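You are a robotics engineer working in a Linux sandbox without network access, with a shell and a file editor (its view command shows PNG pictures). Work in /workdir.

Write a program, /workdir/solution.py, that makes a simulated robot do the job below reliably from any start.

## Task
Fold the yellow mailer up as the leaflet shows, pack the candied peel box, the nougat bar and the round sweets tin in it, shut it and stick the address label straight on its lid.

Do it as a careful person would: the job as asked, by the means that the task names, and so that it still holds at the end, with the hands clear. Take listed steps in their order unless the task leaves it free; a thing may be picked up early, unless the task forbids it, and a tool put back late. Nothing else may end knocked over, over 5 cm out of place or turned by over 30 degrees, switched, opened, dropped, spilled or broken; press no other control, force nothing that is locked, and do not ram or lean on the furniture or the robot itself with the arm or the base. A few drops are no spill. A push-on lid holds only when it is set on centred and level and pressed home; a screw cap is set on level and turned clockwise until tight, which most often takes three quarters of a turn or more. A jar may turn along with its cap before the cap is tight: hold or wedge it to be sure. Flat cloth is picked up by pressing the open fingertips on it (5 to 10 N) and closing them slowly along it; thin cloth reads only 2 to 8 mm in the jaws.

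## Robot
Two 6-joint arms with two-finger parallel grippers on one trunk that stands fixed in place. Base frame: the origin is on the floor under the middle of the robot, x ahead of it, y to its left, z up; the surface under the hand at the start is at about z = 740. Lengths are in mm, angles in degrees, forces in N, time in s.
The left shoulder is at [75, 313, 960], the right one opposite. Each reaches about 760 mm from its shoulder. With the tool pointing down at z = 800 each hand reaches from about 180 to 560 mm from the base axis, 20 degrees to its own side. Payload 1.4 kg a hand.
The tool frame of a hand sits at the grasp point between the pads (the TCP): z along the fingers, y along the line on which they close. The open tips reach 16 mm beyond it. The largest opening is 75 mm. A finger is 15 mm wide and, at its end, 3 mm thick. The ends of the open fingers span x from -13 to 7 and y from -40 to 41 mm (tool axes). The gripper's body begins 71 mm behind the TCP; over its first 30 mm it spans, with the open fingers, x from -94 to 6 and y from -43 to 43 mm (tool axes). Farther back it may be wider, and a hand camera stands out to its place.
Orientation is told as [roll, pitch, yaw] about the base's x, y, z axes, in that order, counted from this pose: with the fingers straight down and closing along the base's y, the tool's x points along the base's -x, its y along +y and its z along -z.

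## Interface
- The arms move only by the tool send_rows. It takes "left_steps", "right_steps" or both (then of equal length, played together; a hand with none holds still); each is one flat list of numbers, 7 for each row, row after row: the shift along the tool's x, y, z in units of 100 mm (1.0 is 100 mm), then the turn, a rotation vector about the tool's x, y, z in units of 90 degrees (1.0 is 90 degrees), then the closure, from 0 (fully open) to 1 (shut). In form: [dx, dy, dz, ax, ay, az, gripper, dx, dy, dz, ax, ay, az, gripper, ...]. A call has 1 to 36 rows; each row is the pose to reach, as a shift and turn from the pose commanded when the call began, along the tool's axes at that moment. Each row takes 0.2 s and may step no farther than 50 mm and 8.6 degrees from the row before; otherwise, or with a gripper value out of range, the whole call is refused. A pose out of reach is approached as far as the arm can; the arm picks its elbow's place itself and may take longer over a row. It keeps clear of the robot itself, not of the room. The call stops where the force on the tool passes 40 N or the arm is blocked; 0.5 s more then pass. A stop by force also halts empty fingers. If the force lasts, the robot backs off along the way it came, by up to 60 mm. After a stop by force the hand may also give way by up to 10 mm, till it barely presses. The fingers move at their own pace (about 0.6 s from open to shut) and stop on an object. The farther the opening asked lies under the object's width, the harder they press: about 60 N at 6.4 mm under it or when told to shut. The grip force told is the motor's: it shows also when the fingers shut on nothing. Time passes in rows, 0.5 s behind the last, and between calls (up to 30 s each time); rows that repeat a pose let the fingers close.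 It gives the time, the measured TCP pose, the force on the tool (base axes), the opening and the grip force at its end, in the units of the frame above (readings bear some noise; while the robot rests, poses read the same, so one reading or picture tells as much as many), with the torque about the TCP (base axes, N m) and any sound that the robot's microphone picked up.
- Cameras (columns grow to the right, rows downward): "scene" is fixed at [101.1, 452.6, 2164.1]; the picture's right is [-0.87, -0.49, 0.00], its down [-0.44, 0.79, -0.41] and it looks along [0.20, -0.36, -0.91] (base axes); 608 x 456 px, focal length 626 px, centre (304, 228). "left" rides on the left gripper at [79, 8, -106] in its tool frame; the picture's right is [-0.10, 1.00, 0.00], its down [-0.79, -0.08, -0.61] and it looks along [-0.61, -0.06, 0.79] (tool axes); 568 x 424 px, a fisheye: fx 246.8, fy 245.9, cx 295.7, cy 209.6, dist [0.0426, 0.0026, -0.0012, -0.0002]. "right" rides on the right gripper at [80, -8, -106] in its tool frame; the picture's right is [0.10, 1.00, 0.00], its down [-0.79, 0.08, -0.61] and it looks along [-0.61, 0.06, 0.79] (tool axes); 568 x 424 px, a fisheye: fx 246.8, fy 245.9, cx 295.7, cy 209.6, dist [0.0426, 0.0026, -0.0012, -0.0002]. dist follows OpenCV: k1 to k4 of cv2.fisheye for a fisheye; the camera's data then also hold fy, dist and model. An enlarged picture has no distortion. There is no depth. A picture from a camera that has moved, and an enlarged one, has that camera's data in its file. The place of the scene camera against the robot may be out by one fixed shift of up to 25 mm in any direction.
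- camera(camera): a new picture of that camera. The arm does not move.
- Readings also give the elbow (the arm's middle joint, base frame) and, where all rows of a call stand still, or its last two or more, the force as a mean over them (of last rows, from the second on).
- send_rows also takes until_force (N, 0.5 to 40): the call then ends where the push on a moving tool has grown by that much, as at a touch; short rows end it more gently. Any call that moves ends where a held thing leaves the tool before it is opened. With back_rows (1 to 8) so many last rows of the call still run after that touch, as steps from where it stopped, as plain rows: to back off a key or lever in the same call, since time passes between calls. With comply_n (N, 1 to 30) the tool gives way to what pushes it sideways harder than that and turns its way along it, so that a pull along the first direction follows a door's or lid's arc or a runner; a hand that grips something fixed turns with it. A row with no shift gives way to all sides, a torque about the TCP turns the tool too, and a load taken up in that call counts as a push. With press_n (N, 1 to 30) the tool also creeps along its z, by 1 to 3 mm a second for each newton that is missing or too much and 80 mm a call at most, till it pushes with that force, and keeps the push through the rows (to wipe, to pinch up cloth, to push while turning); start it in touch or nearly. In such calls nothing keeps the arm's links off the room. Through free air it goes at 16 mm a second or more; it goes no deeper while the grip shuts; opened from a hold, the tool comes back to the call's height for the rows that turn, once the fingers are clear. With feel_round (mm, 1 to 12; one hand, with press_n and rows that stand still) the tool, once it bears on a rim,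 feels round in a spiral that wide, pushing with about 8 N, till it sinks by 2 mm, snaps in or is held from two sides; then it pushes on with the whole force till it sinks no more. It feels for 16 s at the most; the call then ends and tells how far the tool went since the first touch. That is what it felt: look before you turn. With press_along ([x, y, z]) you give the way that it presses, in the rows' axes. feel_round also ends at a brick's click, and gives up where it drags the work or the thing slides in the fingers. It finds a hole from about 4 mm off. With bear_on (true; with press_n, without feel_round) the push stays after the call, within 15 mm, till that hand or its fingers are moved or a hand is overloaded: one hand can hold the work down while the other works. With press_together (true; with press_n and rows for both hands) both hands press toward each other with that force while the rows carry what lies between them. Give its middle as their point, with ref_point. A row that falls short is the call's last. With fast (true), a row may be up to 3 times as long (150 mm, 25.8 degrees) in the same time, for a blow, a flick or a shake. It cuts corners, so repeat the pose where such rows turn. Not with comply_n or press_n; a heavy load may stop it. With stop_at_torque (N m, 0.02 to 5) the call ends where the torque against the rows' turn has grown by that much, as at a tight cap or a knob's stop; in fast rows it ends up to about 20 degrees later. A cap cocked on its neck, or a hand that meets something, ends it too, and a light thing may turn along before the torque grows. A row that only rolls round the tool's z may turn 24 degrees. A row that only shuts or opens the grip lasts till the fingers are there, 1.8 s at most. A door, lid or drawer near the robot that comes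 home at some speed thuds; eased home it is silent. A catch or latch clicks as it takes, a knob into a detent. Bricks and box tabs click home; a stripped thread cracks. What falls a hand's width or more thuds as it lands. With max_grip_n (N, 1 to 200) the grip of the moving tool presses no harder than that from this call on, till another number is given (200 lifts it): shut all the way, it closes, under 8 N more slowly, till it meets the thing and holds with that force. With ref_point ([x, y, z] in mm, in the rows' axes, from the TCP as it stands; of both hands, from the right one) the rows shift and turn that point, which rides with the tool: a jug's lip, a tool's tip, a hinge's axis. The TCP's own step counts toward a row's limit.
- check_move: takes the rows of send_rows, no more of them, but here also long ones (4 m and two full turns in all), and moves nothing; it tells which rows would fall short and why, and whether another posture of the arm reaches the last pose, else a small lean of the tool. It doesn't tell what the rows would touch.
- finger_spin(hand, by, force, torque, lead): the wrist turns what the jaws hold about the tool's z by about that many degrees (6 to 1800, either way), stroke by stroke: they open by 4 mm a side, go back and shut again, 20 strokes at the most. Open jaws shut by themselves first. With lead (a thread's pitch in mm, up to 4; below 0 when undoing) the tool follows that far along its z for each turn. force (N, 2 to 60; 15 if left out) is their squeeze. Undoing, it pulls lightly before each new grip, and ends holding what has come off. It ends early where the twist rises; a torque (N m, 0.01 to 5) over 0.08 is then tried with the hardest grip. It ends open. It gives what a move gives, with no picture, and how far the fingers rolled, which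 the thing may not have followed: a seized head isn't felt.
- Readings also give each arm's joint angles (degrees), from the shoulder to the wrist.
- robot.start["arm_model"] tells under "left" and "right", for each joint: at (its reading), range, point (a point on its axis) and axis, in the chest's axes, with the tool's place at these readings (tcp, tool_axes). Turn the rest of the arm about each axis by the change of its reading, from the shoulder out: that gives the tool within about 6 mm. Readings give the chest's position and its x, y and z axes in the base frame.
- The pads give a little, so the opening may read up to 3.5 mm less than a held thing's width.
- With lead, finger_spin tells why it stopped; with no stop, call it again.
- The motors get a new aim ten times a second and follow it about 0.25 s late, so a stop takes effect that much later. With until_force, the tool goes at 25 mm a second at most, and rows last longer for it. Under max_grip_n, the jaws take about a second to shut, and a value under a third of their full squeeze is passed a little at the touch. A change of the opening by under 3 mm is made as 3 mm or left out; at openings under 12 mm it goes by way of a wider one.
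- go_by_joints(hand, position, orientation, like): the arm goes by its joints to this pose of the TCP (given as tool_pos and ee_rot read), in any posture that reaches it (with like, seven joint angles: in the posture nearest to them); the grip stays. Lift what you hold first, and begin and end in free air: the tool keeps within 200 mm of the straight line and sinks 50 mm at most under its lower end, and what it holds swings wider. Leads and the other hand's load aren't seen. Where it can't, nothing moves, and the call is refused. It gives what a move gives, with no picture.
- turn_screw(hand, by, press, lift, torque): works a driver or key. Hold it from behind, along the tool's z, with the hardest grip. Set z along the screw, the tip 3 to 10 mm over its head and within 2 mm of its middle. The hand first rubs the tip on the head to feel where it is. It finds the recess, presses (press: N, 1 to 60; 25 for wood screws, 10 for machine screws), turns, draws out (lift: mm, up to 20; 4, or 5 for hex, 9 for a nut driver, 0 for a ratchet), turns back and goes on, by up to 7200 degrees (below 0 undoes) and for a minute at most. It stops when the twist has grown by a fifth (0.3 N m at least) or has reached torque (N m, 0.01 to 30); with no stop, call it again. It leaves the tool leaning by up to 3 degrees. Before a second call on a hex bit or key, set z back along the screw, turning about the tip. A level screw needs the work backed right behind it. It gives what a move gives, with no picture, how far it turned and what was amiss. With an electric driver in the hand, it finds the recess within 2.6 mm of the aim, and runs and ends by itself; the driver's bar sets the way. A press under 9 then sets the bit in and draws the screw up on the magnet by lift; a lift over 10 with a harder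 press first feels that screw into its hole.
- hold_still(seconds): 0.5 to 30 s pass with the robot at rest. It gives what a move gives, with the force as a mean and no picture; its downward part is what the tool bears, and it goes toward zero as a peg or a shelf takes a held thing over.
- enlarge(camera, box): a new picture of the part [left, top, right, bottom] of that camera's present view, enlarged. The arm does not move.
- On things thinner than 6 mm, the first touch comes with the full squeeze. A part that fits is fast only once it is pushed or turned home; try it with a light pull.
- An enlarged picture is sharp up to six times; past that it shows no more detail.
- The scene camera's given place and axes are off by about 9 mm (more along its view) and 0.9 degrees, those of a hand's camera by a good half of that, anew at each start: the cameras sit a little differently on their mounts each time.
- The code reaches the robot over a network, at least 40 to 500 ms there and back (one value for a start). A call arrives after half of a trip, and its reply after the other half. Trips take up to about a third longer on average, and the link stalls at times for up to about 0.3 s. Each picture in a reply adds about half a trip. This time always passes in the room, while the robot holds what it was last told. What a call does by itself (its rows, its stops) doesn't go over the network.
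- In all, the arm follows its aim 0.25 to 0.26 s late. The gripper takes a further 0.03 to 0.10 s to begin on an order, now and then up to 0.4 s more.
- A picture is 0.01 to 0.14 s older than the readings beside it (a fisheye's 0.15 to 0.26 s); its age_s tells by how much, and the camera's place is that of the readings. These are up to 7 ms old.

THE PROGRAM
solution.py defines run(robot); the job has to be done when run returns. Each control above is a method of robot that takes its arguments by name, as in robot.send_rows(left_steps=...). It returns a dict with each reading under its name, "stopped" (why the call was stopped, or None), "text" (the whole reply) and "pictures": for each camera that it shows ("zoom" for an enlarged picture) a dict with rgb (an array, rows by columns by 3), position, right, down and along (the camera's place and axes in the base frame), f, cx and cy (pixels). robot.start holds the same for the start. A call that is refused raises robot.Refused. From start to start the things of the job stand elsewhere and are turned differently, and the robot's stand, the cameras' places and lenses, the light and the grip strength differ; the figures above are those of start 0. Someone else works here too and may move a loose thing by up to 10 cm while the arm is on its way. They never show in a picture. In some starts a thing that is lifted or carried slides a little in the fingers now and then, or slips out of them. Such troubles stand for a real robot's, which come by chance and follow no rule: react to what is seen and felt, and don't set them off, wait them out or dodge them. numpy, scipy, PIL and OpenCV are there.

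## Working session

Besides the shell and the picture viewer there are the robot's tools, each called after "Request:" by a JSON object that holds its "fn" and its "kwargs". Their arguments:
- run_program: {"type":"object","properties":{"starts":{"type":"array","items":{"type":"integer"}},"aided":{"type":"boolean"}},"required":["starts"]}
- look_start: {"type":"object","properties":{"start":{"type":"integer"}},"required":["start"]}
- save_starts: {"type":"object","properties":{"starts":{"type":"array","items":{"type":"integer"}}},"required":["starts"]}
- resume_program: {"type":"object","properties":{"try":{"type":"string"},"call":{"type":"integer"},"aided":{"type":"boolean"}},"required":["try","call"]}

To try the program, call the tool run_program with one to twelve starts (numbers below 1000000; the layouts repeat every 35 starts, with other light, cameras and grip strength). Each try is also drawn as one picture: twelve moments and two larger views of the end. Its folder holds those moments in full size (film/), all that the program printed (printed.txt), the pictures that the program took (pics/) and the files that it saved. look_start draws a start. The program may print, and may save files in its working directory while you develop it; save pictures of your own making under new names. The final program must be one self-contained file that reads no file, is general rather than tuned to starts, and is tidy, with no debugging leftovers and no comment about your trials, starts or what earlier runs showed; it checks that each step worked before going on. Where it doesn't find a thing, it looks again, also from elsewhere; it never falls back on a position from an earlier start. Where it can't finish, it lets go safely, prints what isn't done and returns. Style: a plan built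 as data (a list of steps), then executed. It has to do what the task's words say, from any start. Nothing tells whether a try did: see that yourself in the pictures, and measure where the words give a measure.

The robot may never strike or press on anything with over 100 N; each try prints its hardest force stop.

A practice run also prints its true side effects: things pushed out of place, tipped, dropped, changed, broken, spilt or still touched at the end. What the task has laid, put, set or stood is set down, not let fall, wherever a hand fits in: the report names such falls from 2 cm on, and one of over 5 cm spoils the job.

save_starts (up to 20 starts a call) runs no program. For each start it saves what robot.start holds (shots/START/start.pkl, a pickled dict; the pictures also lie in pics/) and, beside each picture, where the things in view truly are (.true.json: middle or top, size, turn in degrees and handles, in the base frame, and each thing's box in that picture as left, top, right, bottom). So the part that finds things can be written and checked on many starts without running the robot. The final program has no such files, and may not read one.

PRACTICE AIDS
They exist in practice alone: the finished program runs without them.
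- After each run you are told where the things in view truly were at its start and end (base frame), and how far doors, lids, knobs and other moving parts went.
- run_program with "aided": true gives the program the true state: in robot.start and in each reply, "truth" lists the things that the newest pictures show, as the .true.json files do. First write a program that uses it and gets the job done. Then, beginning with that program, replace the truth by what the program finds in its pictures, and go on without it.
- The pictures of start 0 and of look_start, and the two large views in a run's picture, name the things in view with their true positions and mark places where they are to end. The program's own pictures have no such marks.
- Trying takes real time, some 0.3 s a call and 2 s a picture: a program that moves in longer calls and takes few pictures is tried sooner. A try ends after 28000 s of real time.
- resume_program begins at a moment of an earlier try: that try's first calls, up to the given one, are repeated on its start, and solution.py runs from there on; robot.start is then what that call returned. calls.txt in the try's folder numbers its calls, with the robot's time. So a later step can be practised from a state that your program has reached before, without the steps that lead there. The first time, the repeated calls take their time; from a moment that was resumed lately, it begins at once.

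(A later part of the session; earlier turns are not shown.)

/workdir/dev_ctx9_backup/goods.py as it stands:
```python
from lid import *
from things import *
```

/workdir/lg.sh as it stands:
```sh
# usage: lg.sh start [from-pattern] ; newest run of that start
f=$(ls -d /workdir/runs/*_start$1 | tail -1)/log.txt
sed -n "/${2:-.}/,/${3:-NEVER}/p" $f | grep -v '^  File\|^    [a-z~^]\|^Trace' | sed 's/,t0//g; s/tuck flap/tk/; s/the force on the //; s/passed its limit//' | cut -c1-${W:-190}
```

```bash
cd /workdir && W=175 sh lg.sh 2 '== 9' | sed 's/ lI=90 lO=9[01] lT=[89][0-9]//; s/ rI=90 rO=9[01] rT=[89][0-9]//; s/ [lr][bf]e=\(8[89]\|9[012]\)//g'
```

```text
== 9 fold the left ears in call 189 t=424.9 B=79 F=83 box=386,-70,-95 lI=19
192 roll l:(-143,-3,92) e(-1,1,1) L(-49,-30) w59.6 f3 | B=79 F=83 box=386,-69,-95 lI=35 lO=59 lT=8.9 lfe=94 
193 roll l:(-86,-5,85) e(1,-1,6) L(-50,-30) w75.0 f3 | B=79 F=83 box=386,-69,-95 lI=35 lO=90 lT=8.5 lfe=94 
194 roll l:(-67,-4,61) e(1,0,3) L(-31,-30) w67.1 f4 | B=79 F=83 box=386,-69,-95 lI=69 lO=91 lT=27 lbe=95 lfe=99 
195 roll l:(-73,-2,38) e(2,2,4) L(-7,-30) w38.7 f3 | B=79 F=83 box=386,-69,-95 lI=122 lO=89 lT=24 
196 roll l:(-78,-2,37) e(3,2,8) L(-1,-31) w23.2 f4 | B=79 F=83 box=386,-69,-95 lI=126 lO=90 lT=34 
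   !197 send_rows stopped in row 4 (left hand): the held thing left the tool; the commanded pose is now the measured one []
200 press 3 0 0.0 l:(-84,-41,77) e(0,0,0) L(-0,-27) w8.7 f4 | B=79 F=83 box=387,-69,-95 lI=121 lO=90 lT=58 
201 press 20 None 0.0 l:(-83,-41,79) e(1,0,2) L(-0,-27) w8.7 f22 | B=79 F=83 box=387,-69,-95 lI=121 lO=90 lT=59 
202 press 29 13 0 l:(-83,-42,77) e(1,-1,0) L(-0,-27) w12.7 f31 | B=80 F=83 box=387,-69,-95 lI=116 lO=90 lT=60 
203 press 29 13 0 l:(-83,-42,77) e(1,-1,0) L(-0,-27) w12.7 f32 | B=80 F=83 box=387,-69,-95 lI=114 lO=90 lT=62 
204 press 29 13 2 l:(-82,-42,77) e(2,-1,0) L(1,-26) w12.9 f30 | B=80 F=83 box=387,-69,-95 lI=114 lO=90 lT=64 
205 press 29 13 4 l:(-82,-42,76) e(2,-1,-1) L(3,-26) w12.9 f30 | B=80 F=83 box=387,-69,-95 lI=113 lO=90 lT=66 
206 press 29 13 6 l:(-81,-42,76) e(3,-1,-1) L(4,-26) w13.5 f31 | B=81 F=83 box=387,-69,-95 lI=111 lO=90 lT=69 
207 press 29 13 8 l:(-80,-42,75) e(4,-1,-2) L(6,-26) w14.5 f30 | B=81 F=83 box=387,-69,-95 lI=106 lO=90 lT=74 
208 press 30 13 5 l:(-80,-41,78) e(4,-0,1) L(3,-27) w12.9 f28 | B=82 F=83 box=387,-69,-95 lI=101 lO=90 lT=79 
   !209 send_rows None ['heard: click, click']
209 press 32 13 2 l:(-80,-42,76) e(4,-1,-1) L(1,-27) w12.7 f28 | B=83 F=88 box=387,-69,-95 lI=97 lO=90 lT=83 
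210 press 34 13 1 l:(-81,-42,75) e(3,-1,-2) L(-0,-28) w12.4 f30 | B=84 F=88 box=387,-69,-95 lI=89 lO=90 lT=90 
211 press 3 None 0.0 l:(-83,-41,75) e(2,0,-2) L(-1,-27) w12.7 f3 | B=86 F=88 box=387,-69,-95 lI=89 lO=90 lT=90 
214 SEE 0.68 x=403 y=-63 yaw=-94 B=86 | B=87 F=88 box=386,-69,-95 lI=89 lO=90 lT=90
217 press 22 None 4 l:(-82,-39,77) e(2,2,0) L(2,-27) w8.9 f22 | B=88 F=88 box=387,4,-92 
218 SEE 0.66 x=402 y=9 yaw=-90 B=86 | B=88 F=88 box=387,4,-92
== 10 roll and lock the left side wall call 218 t=487.9 B=88 F=88 box=387,4,-92
223 bend 40 F [0. 2. 0.] r:(112,-35,27) e(-3,2,-0) L(50,-13) w0.0 f3 | box=387,4,-92 rI=23 rfe=49 
224 bend 80 F [0. 2. 0.] r:(94,-27,27) e(-3,-3,-2) L(49,-18) w0.0 f2 | F=88 box=387,4,-92 rfe=76 
225 bend 120 F [0. 2. 0.] r:(70,-28,28) e(-4,-3,-1) L(49,-19) w0.0 f2 | F=88 box=387,4,-92 rfe=129 
226 bend 158 F [0. 2. 0.] r:(54,-39,21) e(-1,-1,-1) L(49,-19) w0.0 f4 | B=88 F=88 box=387,4,-92 rfe=164 
228 ear off r:(172,13,85) e(-3,13,-0) L(49,-9) w0.0 f3 | F=88 box=387,4,-92 rI=23 
232 bend 40 F [ 0. -2.  0.] r:(113,30,25) e(-2,-8,-3) L(50,-3) w0.0 f4 | box=387,4,-92 rI=23 rbe=52 rfe=93 
233 bend 40 F [ 0.3 -0.8  0.8] r:(113,34,28) e(-2,-4,0) L(50,-4) w0.0 f2 | box=387,4,-92 rI=23 rbe=46 rfe=93 
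234 bend 80 F [ 0.3 -0.8  0.8] r:(96,22,29) e(-1,-2,-0) L(49,-23) w0.0 f4 | box=387,4,-92 rbe=80 rfe=93 
235 bend 120 F [ 0.3 -0.8  0.8] r:(72,22,30) e(-2,-4,1) L(45,-34) w0.0 f2 | B=88 box=387,4,-92 rbe=120 rfe=93 
236 bend 158 F [ 0.3 -0.8  0.8] r:(54,33,21) e(-1,-5,-2) L(42,-38) w0.0 f4 | B=88 F=88 box=387,4,-92 rbe=160 rfe=93 
238 ear off r:(174,12,86) e(-1,12,1) L(49,-10) w0.0 f3 | B=88 F=88 box=387,4,-92 lI=89 lO=90 lT=91 rI=23 
240 SEE 0.64 x=401 y=9 yaw=-90 B=87 rfe=93 rbe=99 | B=88 F=88 box=387,4,-92 lI=89 lO=90 lT=91 rfe=93
== 11 fold the right ears in call 240 t=526.5 B=88 F=88 box=387,4,-92 lI=89 lO=90 lT=91 rfe=93
245 roll r:(141,1,96) e(-1,5,5) L(49,-31) w60.2 f3 | F=88 box=387,4,-92 lI=89 lO=90 lT=91 rI=43 rO=55 rT=10 
246 roll r:(83,-2,85) e(-4,2,6) L(50,-30) w74.9 f4 | box=387,4,-92 lI=89 lO=90 lT=91 rI=46 rO=85 rT=11 rfe=93 
247 roll r:(64,-1,63) e(-4,3,5) L(32,-31) w67.0 f1 | box=387,4,-92 lI=89 lO=90 lT=91 rI=80 rO=90 rT=15 rfe=93 
248 roll r:(73,2,38) e(-2,6,4) L(6,-31) w38.8 f3 | box=387,4,-92 lI=89 lO=90 lT=91 rI=132 rO=89 rT=12 
249 roll r:(79,2,36) e(-2,6,7) L(1,-31) w23.4 f5 | box=387,4,-92 lI=89 lO=90 lT=91 rI=134 rO=90 rT=25 
   !250 send_rows stopped in row 4 (right hand): the held thing left the tool; the commanded pose is now the measured one []
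253 press 3 0 0.0 r:(84,-38,78) e(-0,3,1) L(-0,-28) w9.0 f3 | box=387,4,-92 lI=89 lO=90 lT=91 rI=120 rO=90 rT=59 
254 press 20 None 0.0 r:(86,-38,82) e(2,3,5) L(-1,-28) w9.0 f24 | box=387,4,-92 lI=89 lO=90 lT=91 rI=119 rO=90 rT=61 
255 press 29 13 0 r:(86,-38,80) e(2,3,3) L(-1,-28) w13.0 f31 | box=387,4,-92 lI=89 lO=90 lT=91 rI=107 rO=90 rT=70 
256 press 29 13 0 r:(86,-38,80) e(2,3,3) L(-1,-28) w13.0 f31 | box=387,4,-92 lI=89 lO=90 lT=91 rI=107 rO=90 rT=70 
257 press 29 13 2 r:(86,-37,80) e(2,4,3) L(-2,-27) w13.5 f30 | box=387,4,-92 lI=89 lO=90 lT=91 rI=108 rO=90 rT=69 
258 press 29 13 4 r:(86,-37,80) e(2,4,3) L(-4,-27) w14.5 f32 | box=387,4,-92 lI=89 lO=90 lT=91 rI=108 rO=90 rT=69 
259 press 29 13 6 r:(85,-37,80) e(1,4,3) L(-5,-27) w15.0 f32 | box=387,4,-92 lI=89 lO=90 lT=91 rI=108 rO=90 rT=69 
   !260 send_rows None ['the right forearm leant on something, up to 6 N']
260 press 28 13 8 r:(83,-35,81) e(-2,6,4) L(-5,-27) w15.1 f30 | box=387,4,-92 lI=89 lO=90 lT=91 rI=109 rO=90 rT=69 
   !261 send_rows None ['the right forearm leant on something, up to 6 N']
261 press 29 13 5 r:(83,-37,82) e(-2,4,5) L(-4,-28) w13.9 f28 | box=387,4,-92 lI=89 lO=90 lT=91 rI=109 rO=90 rT=69 
   !262 send_rows stopped in row 5 (right hand): the held thing left the tool; the commanded pose is now the measured one []
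264 press 31 13 2 r:(87,-37,81) e(3,4,4) L(-3,-28) w13.0 f39 | box=387,4,-92 lI=89 lO=90 lT=91 rI=108 rO=90 rT=70 
265 press 26 13 6 r:(85,-37,79) e(0,4,2) L(-5,-28) w14.8 f29 | box=387,4,-92 lI=89 lO=90 lT=91 rI=109 rO=90 rT=69 
266 press 27 13 3 r:(86,-36,81) e(1,5,4) L(-3,-29) w13.1 f28 | box=387,4,-92 lI=89 lO=90 lT=91 rI=108 rO=90 rT=70 
267 press 3 None 0.0 r:(84,-37,76) e(-1,4,-1) L(-0,-28) w13.0 f6 | box=387,4,-92 lI=89 lO=90 lT=92 rI=108 rO=90 rT=69 
268 press 3 0 0.0 r:(85,-37,76) e(0,4,-1) L(-0,-28) w9.2 f3 | box=387,4,-92 lI=89 lO=90 lT=92 rI=111 rO=90 rT=69 
269 press 20 None 0.0 r:(87,-38,79) e(3,3,2) L(-1,-28) w9.2 f26 | box=387,4,-92 lI=89 lO=90 lT=92 rI=105 rO=90 rT=75 
   !270 send_rows None ['heard: click, click']
270 press 31 12 0 r:(88,-38,78) e(4,3,1) L(-1,-29) w12.0 f36 | box=387,4,-92 lI=89 lO=90 lT=92 
271 press 29 12 1 r:(87,-38,77) e(3,3,0) L(-2,-28) w12.1 f32 | box=387,4,-92 lI=89 lO=90 lT=92 rI=89 rO=90 rT=91 
272 press 3 None 0.0 r:(85,-37,74) e(0,4,-3) L(-0,-28) w12.2 f4 | box=387,4,-92 lI=89 lO=90 lT=92 rI=89 rO=90 rT=91 
285 SEE 0.79 x=392 y=14 yaw=-90 B=89 lid=-2 lW=3 rW=-1 | box=377,11,-92
== 12 roll and lock the right side wall call 285 t=613.4 box=377,11,-92
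288 THING find scene ts tin 0.94 497,271,766,-17 | 492,266,749-766,y-18
293 THING hover ts tin 0.93 498,277,762,-17 | 492,266,749-766,y-18
297 down l:(5,0,6) e(5,-0,4) L(27,-0) w74.9 f11 | B=89 box=377,11,-92 492,266,749-766,y-18
299 shut l:(1,0,5) e(1,-0,-2) L(28,-0) w52.1 f1 | B=89 box=377,11,-92 492,266,749-766,y-18
302 SEE 0.78 x=392 y=14 yaw=-90 | B=89 F=89 box=377,11,-92
306 over l:(34,-9,96) e(-0,-1,-0) L(-8,-28) w52.1 f3 | B=89 F=89 box=377,11,-92 lT=90 366,-25,825-851,y-15,t8
308 set l:(33,-9,11) e(-1,-4,-0) L(-8,-28) w52.1 f2 | B=89 F=89 box=377,11,-92 lI=90 lO=90 365,-22,742-766,y-15,t6
310 open l:(37,-4,14) e(3,1,3) L(-9,-29) w60.1 f2 | B=89 F=89 box=376,9,-91 lI=90 lO=90 369,-29,743-760,y-15
315 SEE 0.55 x=390 y=12 yaw=-89 | box=376,9,-91
316 THING packed ts tin 0.83 384,-23,763,-14 | 369,-29,743-760,y-15
== 13 pack the round sweets tin call 316 t=662.1 box=376,9,-91
319 THING find scene el box 0.92 518,348,766,-20 | 516,342,749-766,y-22
325 THING hover el box 0.92 520,352,760,-20 | 516,342,749-766,y-22
330 down l:(13,3,8) e(6,3,6) L(27,-1) w71.8 f12 | B=89 box=376,9,-91 516,342,749-766,y-22
332 shut l:(8,-0,7) e(1,0,1) L(28,-0) w49.3 f2 | B=89 box=376,9,-91 516,342,749-766,y-21
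335 SEE 0.60 x=390 y=12 yaw=-89 | B=89 F=89 box=376,9,-91
338 over l:(-28,-7,97) e(-0,1,1) L(2,-28) w49.3 f3 | B=89 F=89 box=376,9,-91 rT=90 373,34,828-848,y-1,t2
340 set l:(-29,-6,11) e(-1,-1,3) L(2,-27) w49.3 f3 | B=89 F=89 box=376,9,-91 rI=90 rO=90 374,37,743-762,y-1,t2
342 open l:(-30,-6,11) e(-2,-1,-0) L(3,-28) w57.3 f2 | B=89 F=89 box=376,9,-91 rI=90 rO=90 374,37,743-760,y-1
347 SEE 0.61 x=390 y=12 yaw=-89 | box=376,9,-91
348 THING packed el box 0.78 388,41,760,1 | 374,37,743-760,y-1
== 14 pack the candied peel box call 348 t=710.9 box=376,9,-91
351 THING find scene at bar 0.88 541,424,766,-13 | 540,419,749-766,y-15
356 THING hover at bar 0.89 541,430,758,-13 | 540,419,749-766,y-15
359 down l:(7,2,10) e(7,2,7) L(27,-0) w55.8 f11 | B=89 box=376,9,-91 540,419,749-766,y-15
361 shut l:(1,-0,5) e(1,0,-1) L(28,0) w33.3 f5 | B=89 box=376,9,-91 540,418,749-766,y-15
364 SEE 0.57 x=390 y=12 yaw=-89 | B=89 F=89 box=376,9,-91
368 over l:(3,-10,98) e(0,-2,2) L(-28,0) w33.3 f1 | B=89 F=89 box=376,9,-91 rI=90 rT=90 368,10,827-847,y-91,t1
   !369 send_rows None ['the left forearm leant on something, up to 5 N']
   !370 send_rows None ['the left forearm leant on something, up to 10 N']
370 set l:(8,0,28) e(5,5,3) L(-29,-2) w33.3 f4 | B=89 F=89 box=376,9,-91 lI=90 lO=90 376,5,760-777,y-91
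372 open l:(6,-5,29) e(3,0,1) L(-28,0) w41.2 f2 | B=89 F=89 box=376,9,-91,t1 rI=90 rO=90 373,6,761-779,y-91,t1
377 SEE 0.73 x=390 y=13 yaw=-89 | box=376,9,-91
378 THING packed at bar 0.57 384,12,777,-89 | 369,7,760-777,y-91
== 15 pack the nougat bar call 378 t=761.2 box=376,9,-91
387 bend 25 F [ 0.  -3.5  0. ] r:(-7,37,220) e(3,1,-6) L(39,-1) w60.2 f7 | B=90 box=373,7,-93 lid=2.3 tk=15 
388 bend 25 F [-0.2 -3.2  1. ] r:(-7,37,219) e(3,1,-7) L(39,-1) w60.2 f7 | B=90 box=373,7,-93 lid=2.3 tk=15 
389 bend 25 F [-0.3 -2.9  2. ] r:(-7,37,219) e(3,1,-7) L(39,-1) w60.2 f6 | B=90 box=373,7,-93 lid=2.3 tk=14 
390 bend 25 F [-0.4 -2.6  3.1] r:(-10,36,228) e(-0,0,2) L(40,-2) w60.2 f8 | B=90 box=373,7,-93 lid=2.1 tk=12 
391 bend 50 F [-0.4 -2.6  3.1] r:(-11,21,219) e(-1,4,6) L(41,-2) w60.1 f8 | B=90 box=372,7,-94 lid=2.6 tk=38 
392 bend 50 F [-0.8 -3.6  2.7] r:(-11,18,217) e(-1,1,4) L(40,-1) w60.2 f5 | B=90 box=372,7,-94 lid=2.6 tk=42 
393 bend 75 F [-0.8 -3.6  2.7] r:(-12,2,189) e(-2,-6,-4) L(40,2) w60.3 f7 | B=90 box=372,7,-94 lid=2.3 tk=85 
394 bend 75 F [ 0.1 -2.3  2.4] r:(-12,3,189) e(-2,-5,-4) L(40,2) w60.3 f5 | B=90 box=372,7,-93 lid=1.9 tk=85 
395 bend 75 F [ 0.9 -1.   2.2] r:(-11,3,193) e(-1,-5,-0) L(40,1) w60.4 f5 | B=90 box=372,6,-93 tk=80 
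396 bend 100 F [ 0.9 -1.   2.2] r:(-11,4,175) e(-1,-4,2) L(40,1) w60.4 f4 | B=90 box=372,6,-93 tk=102 
397 bend 125 F [ 0.9 -1.   2.2] r:(-7,5,148) e(3,-9,-6) L(39,3) w60.5 f3 | B=90 box=372,6,-93 rT=90 tk=129 
398 bend 125 F [ 1.  -0.7  0.9] r:(-7,5,147) e(3,-9,-7) L(39,3) w60.6 f4 | B=90 box=372,6,-93 rT=90 tk=131 
399 bend 125 F [ 1.1  0.  -0.5] r:(-6,8,149) e(4,-6,-5) L(39,2) w60.6 f3 | B=90 box=372,6,-92 rT=90 tk=130 
400 bend 125 F [ 0.9  0.3 -1.3] r:(-9,12,153) e(1,-2,-1) L(40,0) w60.6 f3 | B=90 box=372,6,-92 rT=90 tk=129 
401 squeezed l:(-57,51,139) e(3,-3,-1) L(-66,1) w2.3 f2 r:(-12,12,145) e(-2,-0,6) L(41,0) w23.8 f6 | B=90 box=373,5,-92 rT=90 tk=152 
402 dwelt r:(-12,12,145) e(-2,-0,6) L(41,0) w26.9 f4 | B=90 box=373,5,-92 rT=90 tk=151 
404 tuck off r:(141,8,220) e(1,4,-2) L(40,-1) w49.8 f4 | B=90 box=373,5,-92 tk=90 
409 bend 30 F [ 0.  -2.3  0. ] r:(115,41,134) e(1,4,2) L(55,5) w57.2 f6 | box=371,6,-93 rT=90 rW=12 tk=90 
410 bend 60 F [ 0.  -2.3  0. ] r:(102,27,135) e(1,6,3) L(55,4) w57.2 f6 | box=370,7,-94 rT=90 rW=47 tk=90 
411 bend 60 F [ 0.5 -3.4 -0.5] r:(102,25,134) e(1,4,2) L(55,4) w57.2 f5 | box=370,7,-94 rT=90 rW=50 tk=90 
412 bend 90 F [ 0.5 -3.4 -0.5] r:(78,12,134) e(-3,-1,2) L(55,7) w57.4 f4 | box=370,7,-93 lT=90 rW=99 tk=90 
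413 bend 125 F [ 0.5 -3.4 -0.5] r:(55,20,136) e(-2,2,4) L(55,5) w57.4 f5 | box=371,6,-92 rT=90 rW=138 tk=90 
414 squeezed l:(-57,51,139) e(3,-3,-1) L(-66,2) w2.3 f2 r:(49,16,131) e(1,-1,4) L(55,6) w20.4 f5 | B=90 box=372,5,-92 lT=90 rI=90 rT=90 rW=158 tk=90 
415 dwelt r:(49,16,131) e(1,-1,4) L(55,6) w20.4 f5 | B=90 box=372,5,-92 lT=90 rI=90 rT=90 rW=157 tk=90 
416 wing off r:(191,13,131) e(-2,6,5) L(55,4) w49.0 f3 | B=90 box=372,5,-92 rW=93 tk=90 
429 bend 30 F [ 0.  -2.3  0. ] l:(-114,36,131) e(0,-1,-1) L(-55,6) w57.9 f6 | B=91 F=90 box=374,5,-92 lT=90 lW=17 
430 bend 60 F [ 0.  -2.3  0. ] l:(-99,21,133) e(2,0,1) L(-55,6) w57.9 f6 | B=91 F=90 box=374,5,-92 lT=90 lW=52 
431 bend 90 F [ 0.  -2.3  0. ] l:(-79,12,133) e(2,-1,1) L(-55,6) w58.1 f4 | F=90 box=374,5,-92 lT=90 lW=93 tk=90 
432 bend 125 F [ 0.  -2.3  0. ] l:(-55,18,134) e(2,0,2) L(-55,6) w58.1 f4 | F=90 box=374,5,-92 lT=90 lW=126 lid=-2.4 tk=90 
433 squeezed l:(-50,15,131) e(-2,-2,4) L(-55,6) w19.0 f3 r:(17,-54,39) e(-1,-0,3) L(25,0) w2.3 f13 | F=90 box=374,5,-92 lT=90 lW=154 tk=90 
434 dwelt l:(-50,15,131) e(-2,-2,4) L(-55,6) w18.9 f2 | F=90 box=374,5,-92 lT=90 lW=154 tk=90 
435 wing off l:(-192,8,129) e(1,1,3) L(-55,5) w48.2 f2 | B=90 F=90 box=374,5,-92 lI=90 lT=90 
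440 SEE 0.69 x=389 y=9 yaw=-90 lid=-1 tuck=91 lW=125 rW=92 | box=374,5,-92 lO=90 lT=90 lW=91
== 16 fold the lid's wings and tk in call 440 t=891.5 box=374,5,-92 lO=90 lT=90 lW=91
453 bend 20 F [ 0. -2.  0.] l:(7,32,152) e(2,3,-3) L(-30,-5) w0.0 f7 | F=90 box=374,5,-92 lW=91 lid=16 rW=93 tk=89 
454 bend 42 F [ 0. -2.  0.] l:(7,7,141) e(2,6,1) L(-31,-9) w0.0 f6 | F=90 box=374,5,-92 lW=91 lid=36 rW=93 tk=89 
455 bend 42 F [-0.4 -2.2  1. ] l:(5,4,140) e(-0,3,0) L(-30,-8) w0.0 f5 | box=374,5,-92 lT=90 lW=91 lid=38 rW=93 tk=89 
456 bend 62 F [-0.4 -2.2  1. ] l:(3,-21,115) e(-2,-3,-3) L(-30,-7) w0.0 f5 | F=90 box=374,5,-92 lW=91 lid=63 rW=93 tk=89 
457 tipped l:(3,-21,115) e(-2,-3,-3) L(-30,-7) w0.0 f5 r:(83,-8,83) e(-2,-3,6) L(39,1) w0.0 f25 | F=90 box=374,5,-92 lW=91 lid=63 rW=93 tk=89 
458 off l:(8,17,181) e(3,1,2) L(-31,-9) w0.0 f2 r:(83,-8,83) e(-2,-3,6) L(39,1) w0.0 f26 | B=91 F=90 box=374,5,-92 lid=35 rW=93 tk=89 
461 astride l:(4,-19,136) e(-1,-0,1) L(-30,0) w74.8 f1 r:(83,-8,83) e(-2,-3,6) L(39,1) w0.0 f26 | box=374,5,-92 lT=90 lW=91 lid=35 rW=93 tk=89 
462 pinched l:(4,-13,121) e(-1,-7,-4) L(-29,-13) w34.6 f3 r:(83,-8,83) e(-2,-3,6) L(39,1) w0.0 f25 | F=90 box=374,5,-92 lW=91 lid=46 rW=93 tk=1
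463 lid 47 l:(4,-17,113) e(-1,-4,-3) L(-29,-21) w34.6 f3 r:(83,-8,83) e(-2,-3,6) L(39,1) w0.0 f25 | F=90 box=374,5,-92 lW=91 lid=53 rW=93 tk=12
464 lid 55 l:(5,-21,103) e(-0,-3,-3) L(-30,-29) w34.8 f3 r:(83,-8,83) e(-2,-3,6) L(39,1) w0.0 f26 | F=90 box=374,5,-92 lW=91 lid=60 rW=93 tk=12
465 lid 63 l:(5,-25,94) e(-0,-3,-2) L(-30,-37) w34.8 f4 r:(83,-8,83) e(-2,-3,6) L(39,1) w0.0 f25 | F=90 box=374,5,-92 lW=91 lid=67 rW=93 tk=125
466 opened l:(6,-37,101) e(1,5,0) L(-30,-9) w66.4 f2 r:(83,-8,83) e(-2,-3,6) L(39,1) w0.0 f26 | F=90 box=374,5,-92 lW=91 lid=62 rW=93 tk=108 
467 lid 75 l:(5,-45,90) e(0,6,-2) L(-30,-5) w74.8 f2 r:(83,-8,83) e(-2,-3,6) L(39,1) w0.0 f27 | F=90 box=374,5,-92 lW=91 lid=75 rW=93 tk=102 
468 lid 83 l:(6,-47,83) e(1,6,1) L(-30,-4) w74.7 f5 r:(83,-8,83) e(-2,-3,6) L(39,1) w0.0 f26 | F=90 box=374,5,-92 lW=91 lid=82 rW=93 tk=98 
469 lid 90 l:(6,-48,74) e(1,5,0) L(-30,-4) w74.6 f4 r:(83,-8,83) e(-2,-3,6) L(39,1) w0.0 f26 | F=89 box=374,5,-92 lT=89 lid=90 rW=93 tk=90 
470 pressed l:(6,-47,74) e(1,6,0) L(-30,-5) w74.6 f13 r:(83,-8,83) e(-2,-3,6) L(39,1) w0.0 f26 | F=89 box=374,5,-92 lT=89 lid=92 rW=93 tk=89 
474 SEE 0.75 x=389 y=9 yaw=-90 lid=81 | box=374,5,-92 lO=90 lT=89 lW=91
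== 17 shut the lid call 474 t=955.7 box=374,5,-92 lO=90 lT=89 lW=91
477 THING find scene  label 0.99 392,-420,815,-80 | 364,-429,814-816,y-81
479 SEE 0.67 x=389 y=9 yaw=-90 | box=374,5,-92 lO=90 lT=89 lW=91
grip 107.05 Grip(side=1, turn=15, camera=-1, taking=24, laying=36) 28
483 pressed l:(-91,2,37) e(1,2,2) L(-36,-0) w0.0 f7 r:(93,-0,38) e(1,0,3) L(34,-14) w0.0 f8 | box=374,4,-92 lW=91 rW=93 364,-
484 lag l:(-91,0,35) e(1,-0,0) L(-36,1) w0.0 f2 r:(90,0,39) e(-2,-0,4) L(34,-14) w0.0 f5 | box=391,-1,-68 lW=91 rW=92 364,-42
484 lag l:(-91,0,35) e(1,-0,0) L(-36,1) w0.0 f2 r:(90,0,39) e(-2,-0,4) L(34,-14) w0.0 f5 | box=391,-1,-68 lW=91 rW=92 364,-42
484 slid l:(-91,0,35) e(1,-0,0) L(-36,1) w0.0 f2 r:(90,0,39) e(-2,-0,4) L(34,-14) w0.0 f5 | box=391,-1,-68 lW=91 rW=92 364,-4
487 SEE 0.41 x=408 y=4 yaw=-65 | box=391,-1,-68 lT=89
grip 90.75 Grip(side=1, turn=15, camera=-1, taking=24, laying=42) 0
491 THING hand [ -2.  -10.5   5.9   0.    0.   -0.7]  label 0.67 382,-420,821,-80 | 364,-429,814-816,y-81
496 under r:(0,-28,3) e(0,-1,-1) L(33,-66) w30.0 f1 | F=89 box=391,-1,-68 rW=92 tk=102 364,-429,814-816,y-81
497 bent r:(1,-28,12) e(1,-2,2) L(34,-66) w13.0 f3 | F=89 box=391,-1,-68 rW=92 tk=102 364,-429,815-825,y-81
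498 shut r:(-0,-30,6) e(0,-1,2) L(34,-67) w0.2 f4 | F=89 box=391,-1,-68 rW=92 tk=102 365,-429,815-826,y-82
499 lifted r:(0,-20,92) e(-0,-0,2) L(34,-67) w0.2 f3 | box=391,-1,-68 rW=92 tk=102 370,-430,876-914,y-82,t29
505 THING hanging [ 2.1  9.2  0.5 -0.2  0.1  1. ]  label 0.90 434,-8,851,-64 | 418,-13,825-882,y-66,t46
506 laid r:(-1,-20,26) e(-1,3,6) L(23,-49) w0.2 f4 | B=90 F=89 box=394,1,-68 lid=76 rW=92 tk=101 419,-12,815-846,y-66,t14
512 held l:(3,18,6) e(3,-4,6) L(-23,1) w0.0 f12 r:(-1,-23,17) e(-1,0,-3) L(22,-48) w0.2 f5 | B=91 F=89 box=393,-1,-68 lid=87 rW=92 tk=93 417,-1
514 off r:(-1,-42,42) e(-1,3,3) L(22,-49) w14.2 f3 | B=91 F=89 box=391,-2,-68 lid=92 rW=92 tk=91 412,-17,814-817,y-66,t3
== 18 lay the address label on the lid call 518 t=1035.7 box=390,-2,-68 lT=89
519 SEE 0.50 x=407 y=3 yaw=-65 | box=390,-2,-68 lT=89
520 THING stuck [ 4.3 11.5  0.   0.   0.   5.5]  label 0.77 430,-13,816,-60 | 413,-16,815-835,y-66,t12
526 press 30 l:(2,32,6) e(2,2,6) L(-22,-0) w0.0 f10 | B=91 box=390,-2,-68 lT=89 lW=91 lid=77 rW=92 tk=100 413,-16,815-834,y-66,t12
529 press 10 l:(1,11,4) e(1,1,4) L(-22,-0) w0.0 f8 | B=91 F=89 box=389,-3,-68 lid=92 rW=92 tk=90 410,-18,814-817,y-66,t3
532 press -10 l:(1,-10,3) e(1,0,3) L(-22,-0) w0.0 f11 | B=91 F=89 box=389,-3,-68 lid=92 rW=92 tk=89 410,-18,814-817,y-66,t3
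535 press -30 l:(2,-30,2) e(2,0,2) L(-22,-0) w0.0 f9 | B=91 F=89 box=389,-3,-68 lid=92 rW=92 tk=89 410,-18,812-817,y-66,t3
== 19 press the label down call 538 t=1068.6 box=389,-3,-68 lT=89
```

```bash
cd /workdir && cat dev/lid.py
```

```text
from fold import *

LID_HINGE = np.array([54, 74.35])      # v and z of the lid's crease
LID = 102.6                            # from there to the tuck's crease


def radial(angle, along, off=0.):
    """A step in v and z: along a panel that leans by this angle toward the robot, and off its outer face."""
    c, s = polar(angle, 1)
    return np.array([off * c - along * s, along * c + off * s])


def lid_grip_pose(side, back=0.):
    """The jaws on the upright lid, reaching in over a flat wing."""
    return hand_pose([side * 60, 54, 140], [0, 0, 1], side * 66) @ rigid(p=[0, 0, -back])


def hold_lid(rig, side):
    rig.arm[HAND[side]].point = TIP
    fly(rig, side, lid_grip_pose(side, 85), 50, 40, 3)
    rig.reach(80, 2, **{HAND[side]: rig.box @ lid_grip_pose(side)})
    go(rig, side, [Way(lid_grip_pose(side), gap=0)], 30, 5, max_grip_n=35)


def let_go_lid(rig, side):
    go(rig, side, [Way(lid_grip_pose(side), gap=30)], 30, 2)
    go(rig, side, [lid_grip_pose(side, 100)], 100)


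def squeeze_flap(rig, side, at, gap, seconds):
    """With one finger behind the lid and the other on a flap, shut the jaws so far that the flap keeps a square fold."""
    arm = rig.arm[HAND[side]]
    go(rig, side, [Way(at(g), gap=g) for g in np.linspace(40, gap, 4)], 25, 2, max_grip_n=30); note(rig, 'squeezed')
    rig.wait(seconds); note(rig, 'dwelt', [arm.hand])


def wing_hand(side, u, v, y):
    """The jaws across the upright lid, reaching in from the side; `y` tells which point between them goes to u and v."""
    return aim([side * u, v, 132], side, 55, 4, 82, [0, side * y, 16])


def fold_wing(rig, side, gap=20, seconds=6):
    arm, wide = rig.arm[HAND[side]], 58
    at = lambda a, off=0.: wing_hand(side, *(np.add([76.6, 54], polar(-a, 41)) + polar(90 - a, 4.5 + off)), -wide / 2 - 1.2)
    arm.point = np.array([0, -side * (wide / 2 + 1.2), 16])
    fly(rig, side, moved(at(0, 14), side * 40), wide, 10, 4, 20)
    rig.reach(90, 2.5, **{arm.hand: rig.box @ at(0, 14)})
    bend(rig, side, at, (0, 0, -side), (0, 30, 60, 90, 125), (0, -2.3, 0))
    squeeze_flap(rig, side, lambda g: wing_hand(side, np.interp(g, [20, 40], [42, 48]), 56.5, g / 2), gap, seconds)
    go(rig, side, [Way(wing_hand(side, u, 60, g / 2), gap=g) for u, g in ((48, 44), (80, 48), (125, 48), (185, 48))], 80); note(rig, 'wing off', [arm.hand])
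    rig.mailer.state['rW' if side > 0 else 'lW'] = 85


def tuck_hand(side, v, z, y, lean=0.):
    """The jaws across the lid, reaching down on it; `y` tells which point between them goes to v and z."""
    return hand_pose([-side * 10, v, z], [side, 0, 0], side * 40, lean, [0, -side * y, 16])


def fold_tuck(rig, side, gap=26, seconds=6):
    arm, ridge = rig.arm[HAND[side]], LID_HINGE + [0, LID]
    wide = 60
    at = lambda a, off=0.: tuck_hand(side, *ridge + radial(a, np.interp(a, [50, 100], [52, 46]), 4 + off), -wide / 2 - 1.2, np.interp(a, [0, 60], [-3, 0]))
    arm.point = np.array([0, side * (wide / 2 + 1.2), 16])
    fly(rig, side, at(0, 14), wide, 5, 2.5, 100)
    bend(rig, side, at, (1, 0, 0), (0, 25, 50, 75, 100, 125), (0, -3.5, 0))
    squeeze_flap(rig, side, lambda g: tuck_hand(side, 56.5, ridge[1] - np.interp(g, [26, 40], [38, 30]), g / 2), gap, seconds)
    go(rig, side, [Way(tuck_hand(side, 60, z, g / 2), gap=g) for z, g in ((147, 44), (180, 50), (222, 50))], 80)
    leave(rig, side, 0, 150); note(rig, 'tuck off', [arm.hand])
    rig.mailer.state['tuck'] = 78


def front_grip_pose(side, back=0.):
    return hand_pose([side * (18 + back / 3), -54, 36 + back], [side, 0, 0], side * 25, -min(back / 3, 12))


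def hold_front(rig, side):
    """Grip the front wall and hold the box down by it."""
    rig.arm[HAND[side]].point = TIP
    fly(rig, side, front_grip_pose(side, 50), 24, 5, 1.5, 60, [moved(front_grip_pose(side, 50), side * 140, -15, 30)])
    go(rig, side, [front_grip_pose(side, 30), front_grip_pose(side)], 70, 1)
    go(rig, side, [Way(front_grip_pose(side), gap=0)], 30, 5, max_grip_n=30)
    go(rig, side, [Way(front_grip_pose(side), -8 * UP)], 30)


def let_go_front(rig, side):
    go(rig, side, [front_grip_pose(side)], 30)
    go(rig, side, [Way(front_grip_pose(side), gap=24)], 30, 2)
    go(rig, side, [front_grip_pose(side, 30), front_grip_pose(side, 55), moved(front_grip_pose(side, 60), side * 130, -15, 10)], 100)


def wall_top_pose(side, z):
    return aim([side * 85, -5, z], side, 38)


def hold_wall_top(rig, side):
    """Hold the box down with the shut fingertips on a side wall, outside of all that the lid sweeps."""
    rig.arm[HAND[side]].point = TIP
    fly(rig, side, wall_top_pose(side, 90), 0, 15, 1, 50)
    go(rig, side, [wall_top_pose(side, 77), Way(wall_top_pose(side, 77), -20 * UP)], 30)


def lid_way(side, lid, tuck=None, along=70, off=0., gap=OPEN, lean=0., push=0.):
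    """One fingertip on the lid at this angle; the other, if an angle is given for the tuck, holds the tuck in."""
    rear = LID_HINGE + radial(lid, along, 1.35 + off)
    if tuck:
        span = rear - (LID_HINGE + radial(lid, LID) + radial(lid + tuck, 36, 1.35))
        gap, lean = np.linalg.norm(span), -np.degrees(np.arctan2(span[1], span[0]))
    return Way(hand_pose([-side * 5, *rear], [side, 0, 0], side * 30, lean, [6, -side * gap / 2, 16]), (0, *radial(lid, -1.5 * bool(tuck), -push)), gap)


def tip_lid(rig, side, top=62):
    """Bend the lid forward with the shut fingers, so that it stays about half open."""
    arm = rig.arm[HAND[side]]
    arm.point = np.array([6, 0, 16.])
    at = lambda a, off=3., along=84: lid_way(side, a, None, along, off, 0, np.interp(a, [0, 30], [0, -8])).pose
    fly(rig, side, at(0, 16, 120), 0, 0, 3, 110)
    rig.reach(90, 2.5, **{arm.hand: rig.box @ at(0, 16)})
    bend(rig, side, at, (1, 0, 0), (0, 20, 42, top), (0, -2, 0))
    rig.wait(2); note(rig, 'tipped')
    go(rig, side, [at(45), at(32), raised(at(30), 30)], 80); note(rig, 'off')


def shut_lid(rig, side):
    arm = rig.arm[HAND[side]]
    arm.point = np.array([6, 0, 16.])
    way = lambda *a, **k: lid_way(side, *a, **k)
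    rig.move(100, **{arm.hand: Way(rig.box @ raised(way(36, off=6).pose, 40), gap=OPEN)})
    rig.reach(80, 2, **{arm.hand: rig.box @ way(36, off=6).pose}); note(rig, 'astride')
    go(rig, side, [way(37, gap=60, lean=-5), way(38, 105), way(39, 122)], 30, 3); note(rig, 'pinched')
    for a in (47, 55, 63):
        go(rig, side, [way(a, 121, push=(a - 40) / 16)], 40, 2); note(rig, f'lid {a}')
    go(rig, side, [way(65, gap=66, lean=-8, push=2.2)], 50, 1); note(rig, 'opened')
    for a in (75, 83, 90):
        go(rig, side, [way(a, push=3, lean=-3)], 40, 2); note(rig, f'lid {a}')
    go(rig, side, [way(90, push=12, lean=-3)], 30, 10); note(rig, 'pressed')
    go(rig, side, [way(90, lean=-3), raised(way(90).pose, 70)], 50, 5)
```

```bash
cd /workdir && d=$(ls -d runs/061*_start2); ls $d | grep -v '^see_\|^state_'; ls $d/film; ls $d/pics | tail -4; tail -12 $d/calls.txt | cut -c1-160; cat dev/label.py
```

```text
calls.txt
film
film.png
log.txt
pics
printed.txt
solution.py
00_0s.png
01_39s.png
02_71s.png
03_117s.png
04_174s.png
05_230s.png
06_365s.png
07_452s.png
08_622s.png
09_851s.png
10_946s.png
11_1069s.png
569_zoom.json
569_zoom.png
570_zoom.json
570_zoom.png
527 1048.2 s send_rows
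528 1049.4 s send_rows
529 1051.6 s send_rows
530 1053.0 s send_rows
531 1054.2 s send_rows
532 1056.4 s send_rows
533 1057.8 s send_rows
534 1059.0 s send_rows
535 1061.2 s send_rows
536 1062.6 s send_rows
537 1064.0 s send_rows
538 1068.6 s send_rows
from goods import *

FEEDER = np.array([(-60, -16, -75), (60, 102, -1)])       # its corners, from the label
LABEL_PLACE = flat_pose(20, 2.7, 0, 75.7)                 # on the shut mailer
Grip = namedtuple('Grip', 'side turn camera taking laying')    # how the jaws lie on the label, and their pitch for taking and laying it


def label_way(grip, pitch, v, z, gap=0):
    """The jaws astride the label's near end, with the tip of the lower finger's pad at this place."""
    R = rot([1, 0, 0], -pitch) @ rot([0, 0, 1], grip.turn)
    return Way(tool_pose([0, v, z] + R @ [0, 0, gap / 2], R @ [0, 1, 0], R @ [grip.camera, 0, 0]), gap=gap)


def taking_ways(grip, pitch):
    """Look, get the lower pad under the overhanging end, bend the end up till it lies on the pad, shut, lift."""
    c, s = polar(pitch, 1)
    wide = max(30, (10 * s + 7) / c)
    at = lambda bent, off: (-20 - polar(bent, 20)[0] + 10 * c + off * s, polar(bent, 20)[1] - 10 * s + off * c)
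    under = at(0, -6)
    return [label_way(grip, pitch, *place) for place in [
        (-56, 14, wide), (-48, under[1], wide), (*under, wide), (*at(0, 1), wide), (*at(pitch / 3, 1), wide), (*at(pitch * 2 / 3, 1), wide * 2 / 3),
        (*at(pitch, 0), 14), at(pitch, 0), (-20, 35), (-20, 90)]]


def laying_ways(grip, pitch, free=70.):
    """Hover, touch the far end down and sink, leaving the label a little slack; then open and draw the fingers out."""
    reach, rise = polar(pitch, free)
    sinking = [(40 - free + short * (free - reach) + slack, height * rise)
               for height, short, slack in ((1, 1, -1), (0.85, 0.69, -1), (0.69, 0.47, 0), (0.42, 0.28, 1.5))]
    v, z = sinking[-1]
    return [label_way(grip, pitch, *at) for at in [(39 - reach, rise + 16), *sinking, (v, z - 2, 14), (v - 20, z, 14), (v - 26, z + 14, 14)]]


def choose_grip(rig, label, yaws):
    """The flattest and straightest way for a hand both to take the label and to lay it, and by which of `yaws` to turn the mailer for that."""
    def flattest(grip, ways, pitches, frame, block):
        def cost(pitch):
            poses = [(frame @ way.pose, way.gap) for way in ways(grip, pitch)]
            spare = min(min(rig.arm[HAND[grip.side]].margin(T) - 11, clearance(T, gap, frame, *block) - 4) for T, gap in poses[:2] + poses[-3:])
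            return max(pitch, 36 + pitch / 4) + 8 * max(-spare, 0)
        return min((cost(pitch), pitch) for pitch in pitches)
    choices = []
    for grip in (Grip(side, turn, camera, 0, 0) for side, camera in ((1, 1), (1, -1), (-1, -1)) for turn in range(-60, 61, 15)):
        taking = flattest(grip, taking_ways, range(24, 73, 6), label, FEEDER)
        for yaw in yaws if taking[0] < 250 else ():
            place = rig.mailer.pose @ flat_pose(0, yaw * 0.7, yaw, 0) @ LABEL_PLACE
            laying = flattest(grip, laying_ways, range(30, 67, 6), place, ((-110, -58, -76), (70, 54, 0)))
            choices.append((taking[0] + laying[0] + grip.turn ** 2 / 100 + 15 * bool(yaw) + yaw / 10,
                            grip._replace(taking=taking[1], laying=laying[1]), yaw))
    if not choices:
        raise Trouble('no hand reaches the label')
    return min(choices)


def presser_pose(side, u, v, z):
    return hand_pose([u, v, z], [side, 0, 0], side * 22, 0)


def turn_mailer(rig, target):
    slide(rig, [between(rig.box, target, t) for t in (0.5, 1)], lambda side, off, z: aim([side * (92 + 1.5 * off), 0, 35 + 0.7 * z], side, 35, -10 - 10 * side),
          lambda side: np.array([-side * 4., 0, 0]))


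def take_label(rig, grip, label):
    """Tells whether the label was where it had been seen."""
    arm, ways = rig.arm[HAND[grip.side]], taking_ways(grip, grip.taking)
    rig.box, arm.point = label, TIP
    fly(rig, grip.side, ways[0].pose, ways[0].gap, 60, 2)
    rig.wait(0.5)
    view = rig.look(arm.hand)
    rig.box, share = fit_outline(view, whiteness(view, label[:3, 3]), label, LABEL.patches[1][1], [8, 8, 5, 0, 0, 3], (12, 6, 3, 2))
    note_thing(rig, f'hand {untwist(inv(label) @ rig.box)}', LABEL, rig.box, share)
    if share < 0.45:
        leave(rig, grip.side, 60, 0)
        return False
    rig.reach(40, 1, **{arm.hand: rig.box @ ways[1].pose})
    go(rig, grip.side, ways[2:3], 20, 2); note(rig, 'under', [arm.hand])
    go(rig, grip.side, ways[3:7], 20, 2); note(rig, 'bent', [arm.hand])
    go(rig, grip.side, ways[7:8], 20, 6, max_grip_n=20); note(rig, 'shut', [arm.hand])
    go(rig, grip.side, ways[8:], 35); note(rig, 'lifted', [arm.hand])
    return True


def label_in_hand(rig, grip):
    """By how much the label that hangs over its place is off, across and in its turn; None if it isn't there."""
    hanging = rig.box @ rigid(rot([1, 0, 0], -grip.laying - 3), [0, 37, 13]) @ rigid(p=[0, -40, 0])
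    view = rig.zoom(around(hanging[:2, 3], 70, hanging[2, 3]))
    pose, share = fit_outline(view, whiteness(view, hanging[:3, 3]), hanging, LABEL.patches[1][1], [6, 6, 2, 4, 1.5, 8], (10, 5, 3, 2))
    note_thing(rig, f'hanging {untwist(inv(hanging) @ pose)}', LABEL, pose, share)
    return untwist(inv(hanging) @ pose)


def lay_label(rig, grip):
    side, ways = grip.side, laying_ways(grip, grip.laying)
    at, beside = lambda z: presser_pose(-side, 0, 22, z), presser_pose(-side, -side * 110, 45, 50)
    rig.box = rig.mailer.pose @ LABEL_PLACE
    rig.arm[HAND[-side]].point = TIP
    fly(rig, side, ways[0].pose, 0, 28, 1)
    label_in_hand(rig, grip)
    go(rig, side, ways[1:5], 25, 3); note(rig, 'laid', [HAND[side]])
    fly(rig, -side, at(14), 0, 4, 2, 25, [beside])
    go(rig, -side, [at(0), Way(at(0), -6 * UP)], 30, 3); note(rig, 'held')
    go(rig, side, ways[5:6], 25, 3)
    go(rig, side, ways[6:], 25, 2); note(rig, 'off', [HAND[side]])
    go(rig, -side, [at(0), at(15), beside], 80)
    park(rig, -side)
    go(rig, side, [raised(ways[0].pose, 15)], 80)
    park(rig, side)


def stick_label(rig):
    label = find(rig, LABEL, 1)
    park(rig, 1)
    see(rig)
    cost, grip, yaw = choose_grip(rig, label, (0, 15, 28))
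    log('grip', cost, grip, yaw)
    if yaw:
        turn_mailer(rig, rig.box @ flat_pose(0, yaw * 0.7, yaw, 0))
        see(rig)
        cost, grip, yaw = choose_grip(rig, label, (0,))
        log('grip', cost, grip, yaw)
    if not take_label(rig, grip, label):
        return False
    lay_label(rig, grip)
    return True


def press_label(rig):
    see(rig)
    place = rig.box @ LABEL_PLACE
    label, likeness = look_closely(rig, lying_on(LABEL, CARD_COLOUR), place)
    note_thing(rig, f'stuck {untwist(inv(place) @ label)}', LABEL, label, likeness)
    rig.box = label
    at = lambda v, z: presser_pose(-1, 0, v, z)
    fly(rig, -1, at(30, 14), 0, 40, 2)
    for v in (30, 10, -10, -30):
        go(rig, -1, [at(v, 14)], 50, 1)
        go(rig, -1, [at(v, 0), Way(at(v, 0), -6 * UP)], 30, 4); note(rig, f'press {v}', ['left'])
        go(rig, -1, [at(v, 0), at(v, 14)], 50)
    leave(rig, -1, 50, 60)
    park(rig, -1)
    return True
```

View /workdir/runs/061_start2/film.png

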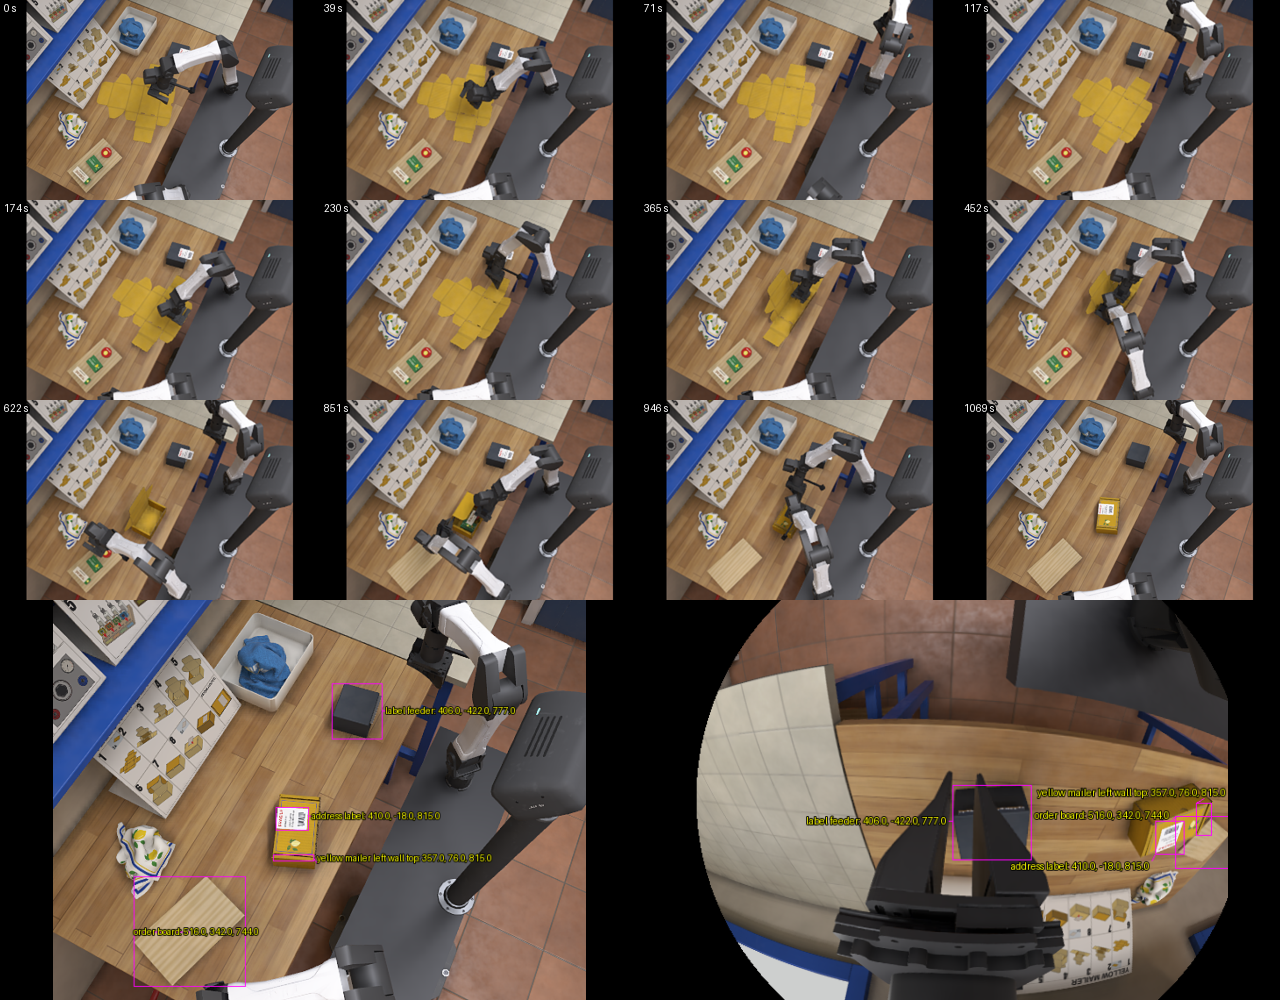

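```bash
cd /workdir && ls runs | tail -8; python3 - <<'E'
import pickle,glob
f=sorted(glob.glob('runs/061*start2/see_*.pkl'))
for g in f[-5:]:
    t=pickle.load(open(g,'rb'))[4]
    print(g[-8:], [(x['name'][14:],x['now']) for x in t if 'now' in x])
print([x for x in t if x['name']=='yellow mailer'])
for g in f:
    t=pickle.load(open(g,'rb'))[4]
    l=[x for x in t if x['name'].endswith(' lid')]
    if l: print(l); break
E
```

```text
059_start1
060_start1
061_start1
061_start12
061_start2
061_start3
061_start4
061_start9
0440.pkl [('left wall top', 89.5), ('left lid wing', 90.8), ('left front ear', 89.5), ('left outer wall', 89.6)]
0474.pkl [('left wall top', 89.4), ('left front ear', 89.5), ('left lid wing', 90.8), ('left outer wall', 89.6)]
0479.pkl [('left wall top', 89.4), ('left front ear', 89.5), ('left lid wing', 90.8), ('left outer wall', 89.6)]
0487.pkl [('left wall top', 89.3)]
0519.pkl [('left wall top', 89.3)]
[{'name': 'yellow mailer', 'centre': [390.0, -2.0, 741.0], 'size': [176.0, 108.0, 3.0], 'yaw': -68.0, 'tilt': 0, 'foot_top_z': [740.0, 743.0]}]
[{'name': 'yellow mailer lid', 'centre': [508.0, -83.0, 773.0], 'moves': 'turns', 'axis': [-0.1, -0.99, 0.0], 'pivot': [458.0, -78.0, 760.0], 'now': -0.9, 'shut_open': [90.0, 0.0]}]
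```

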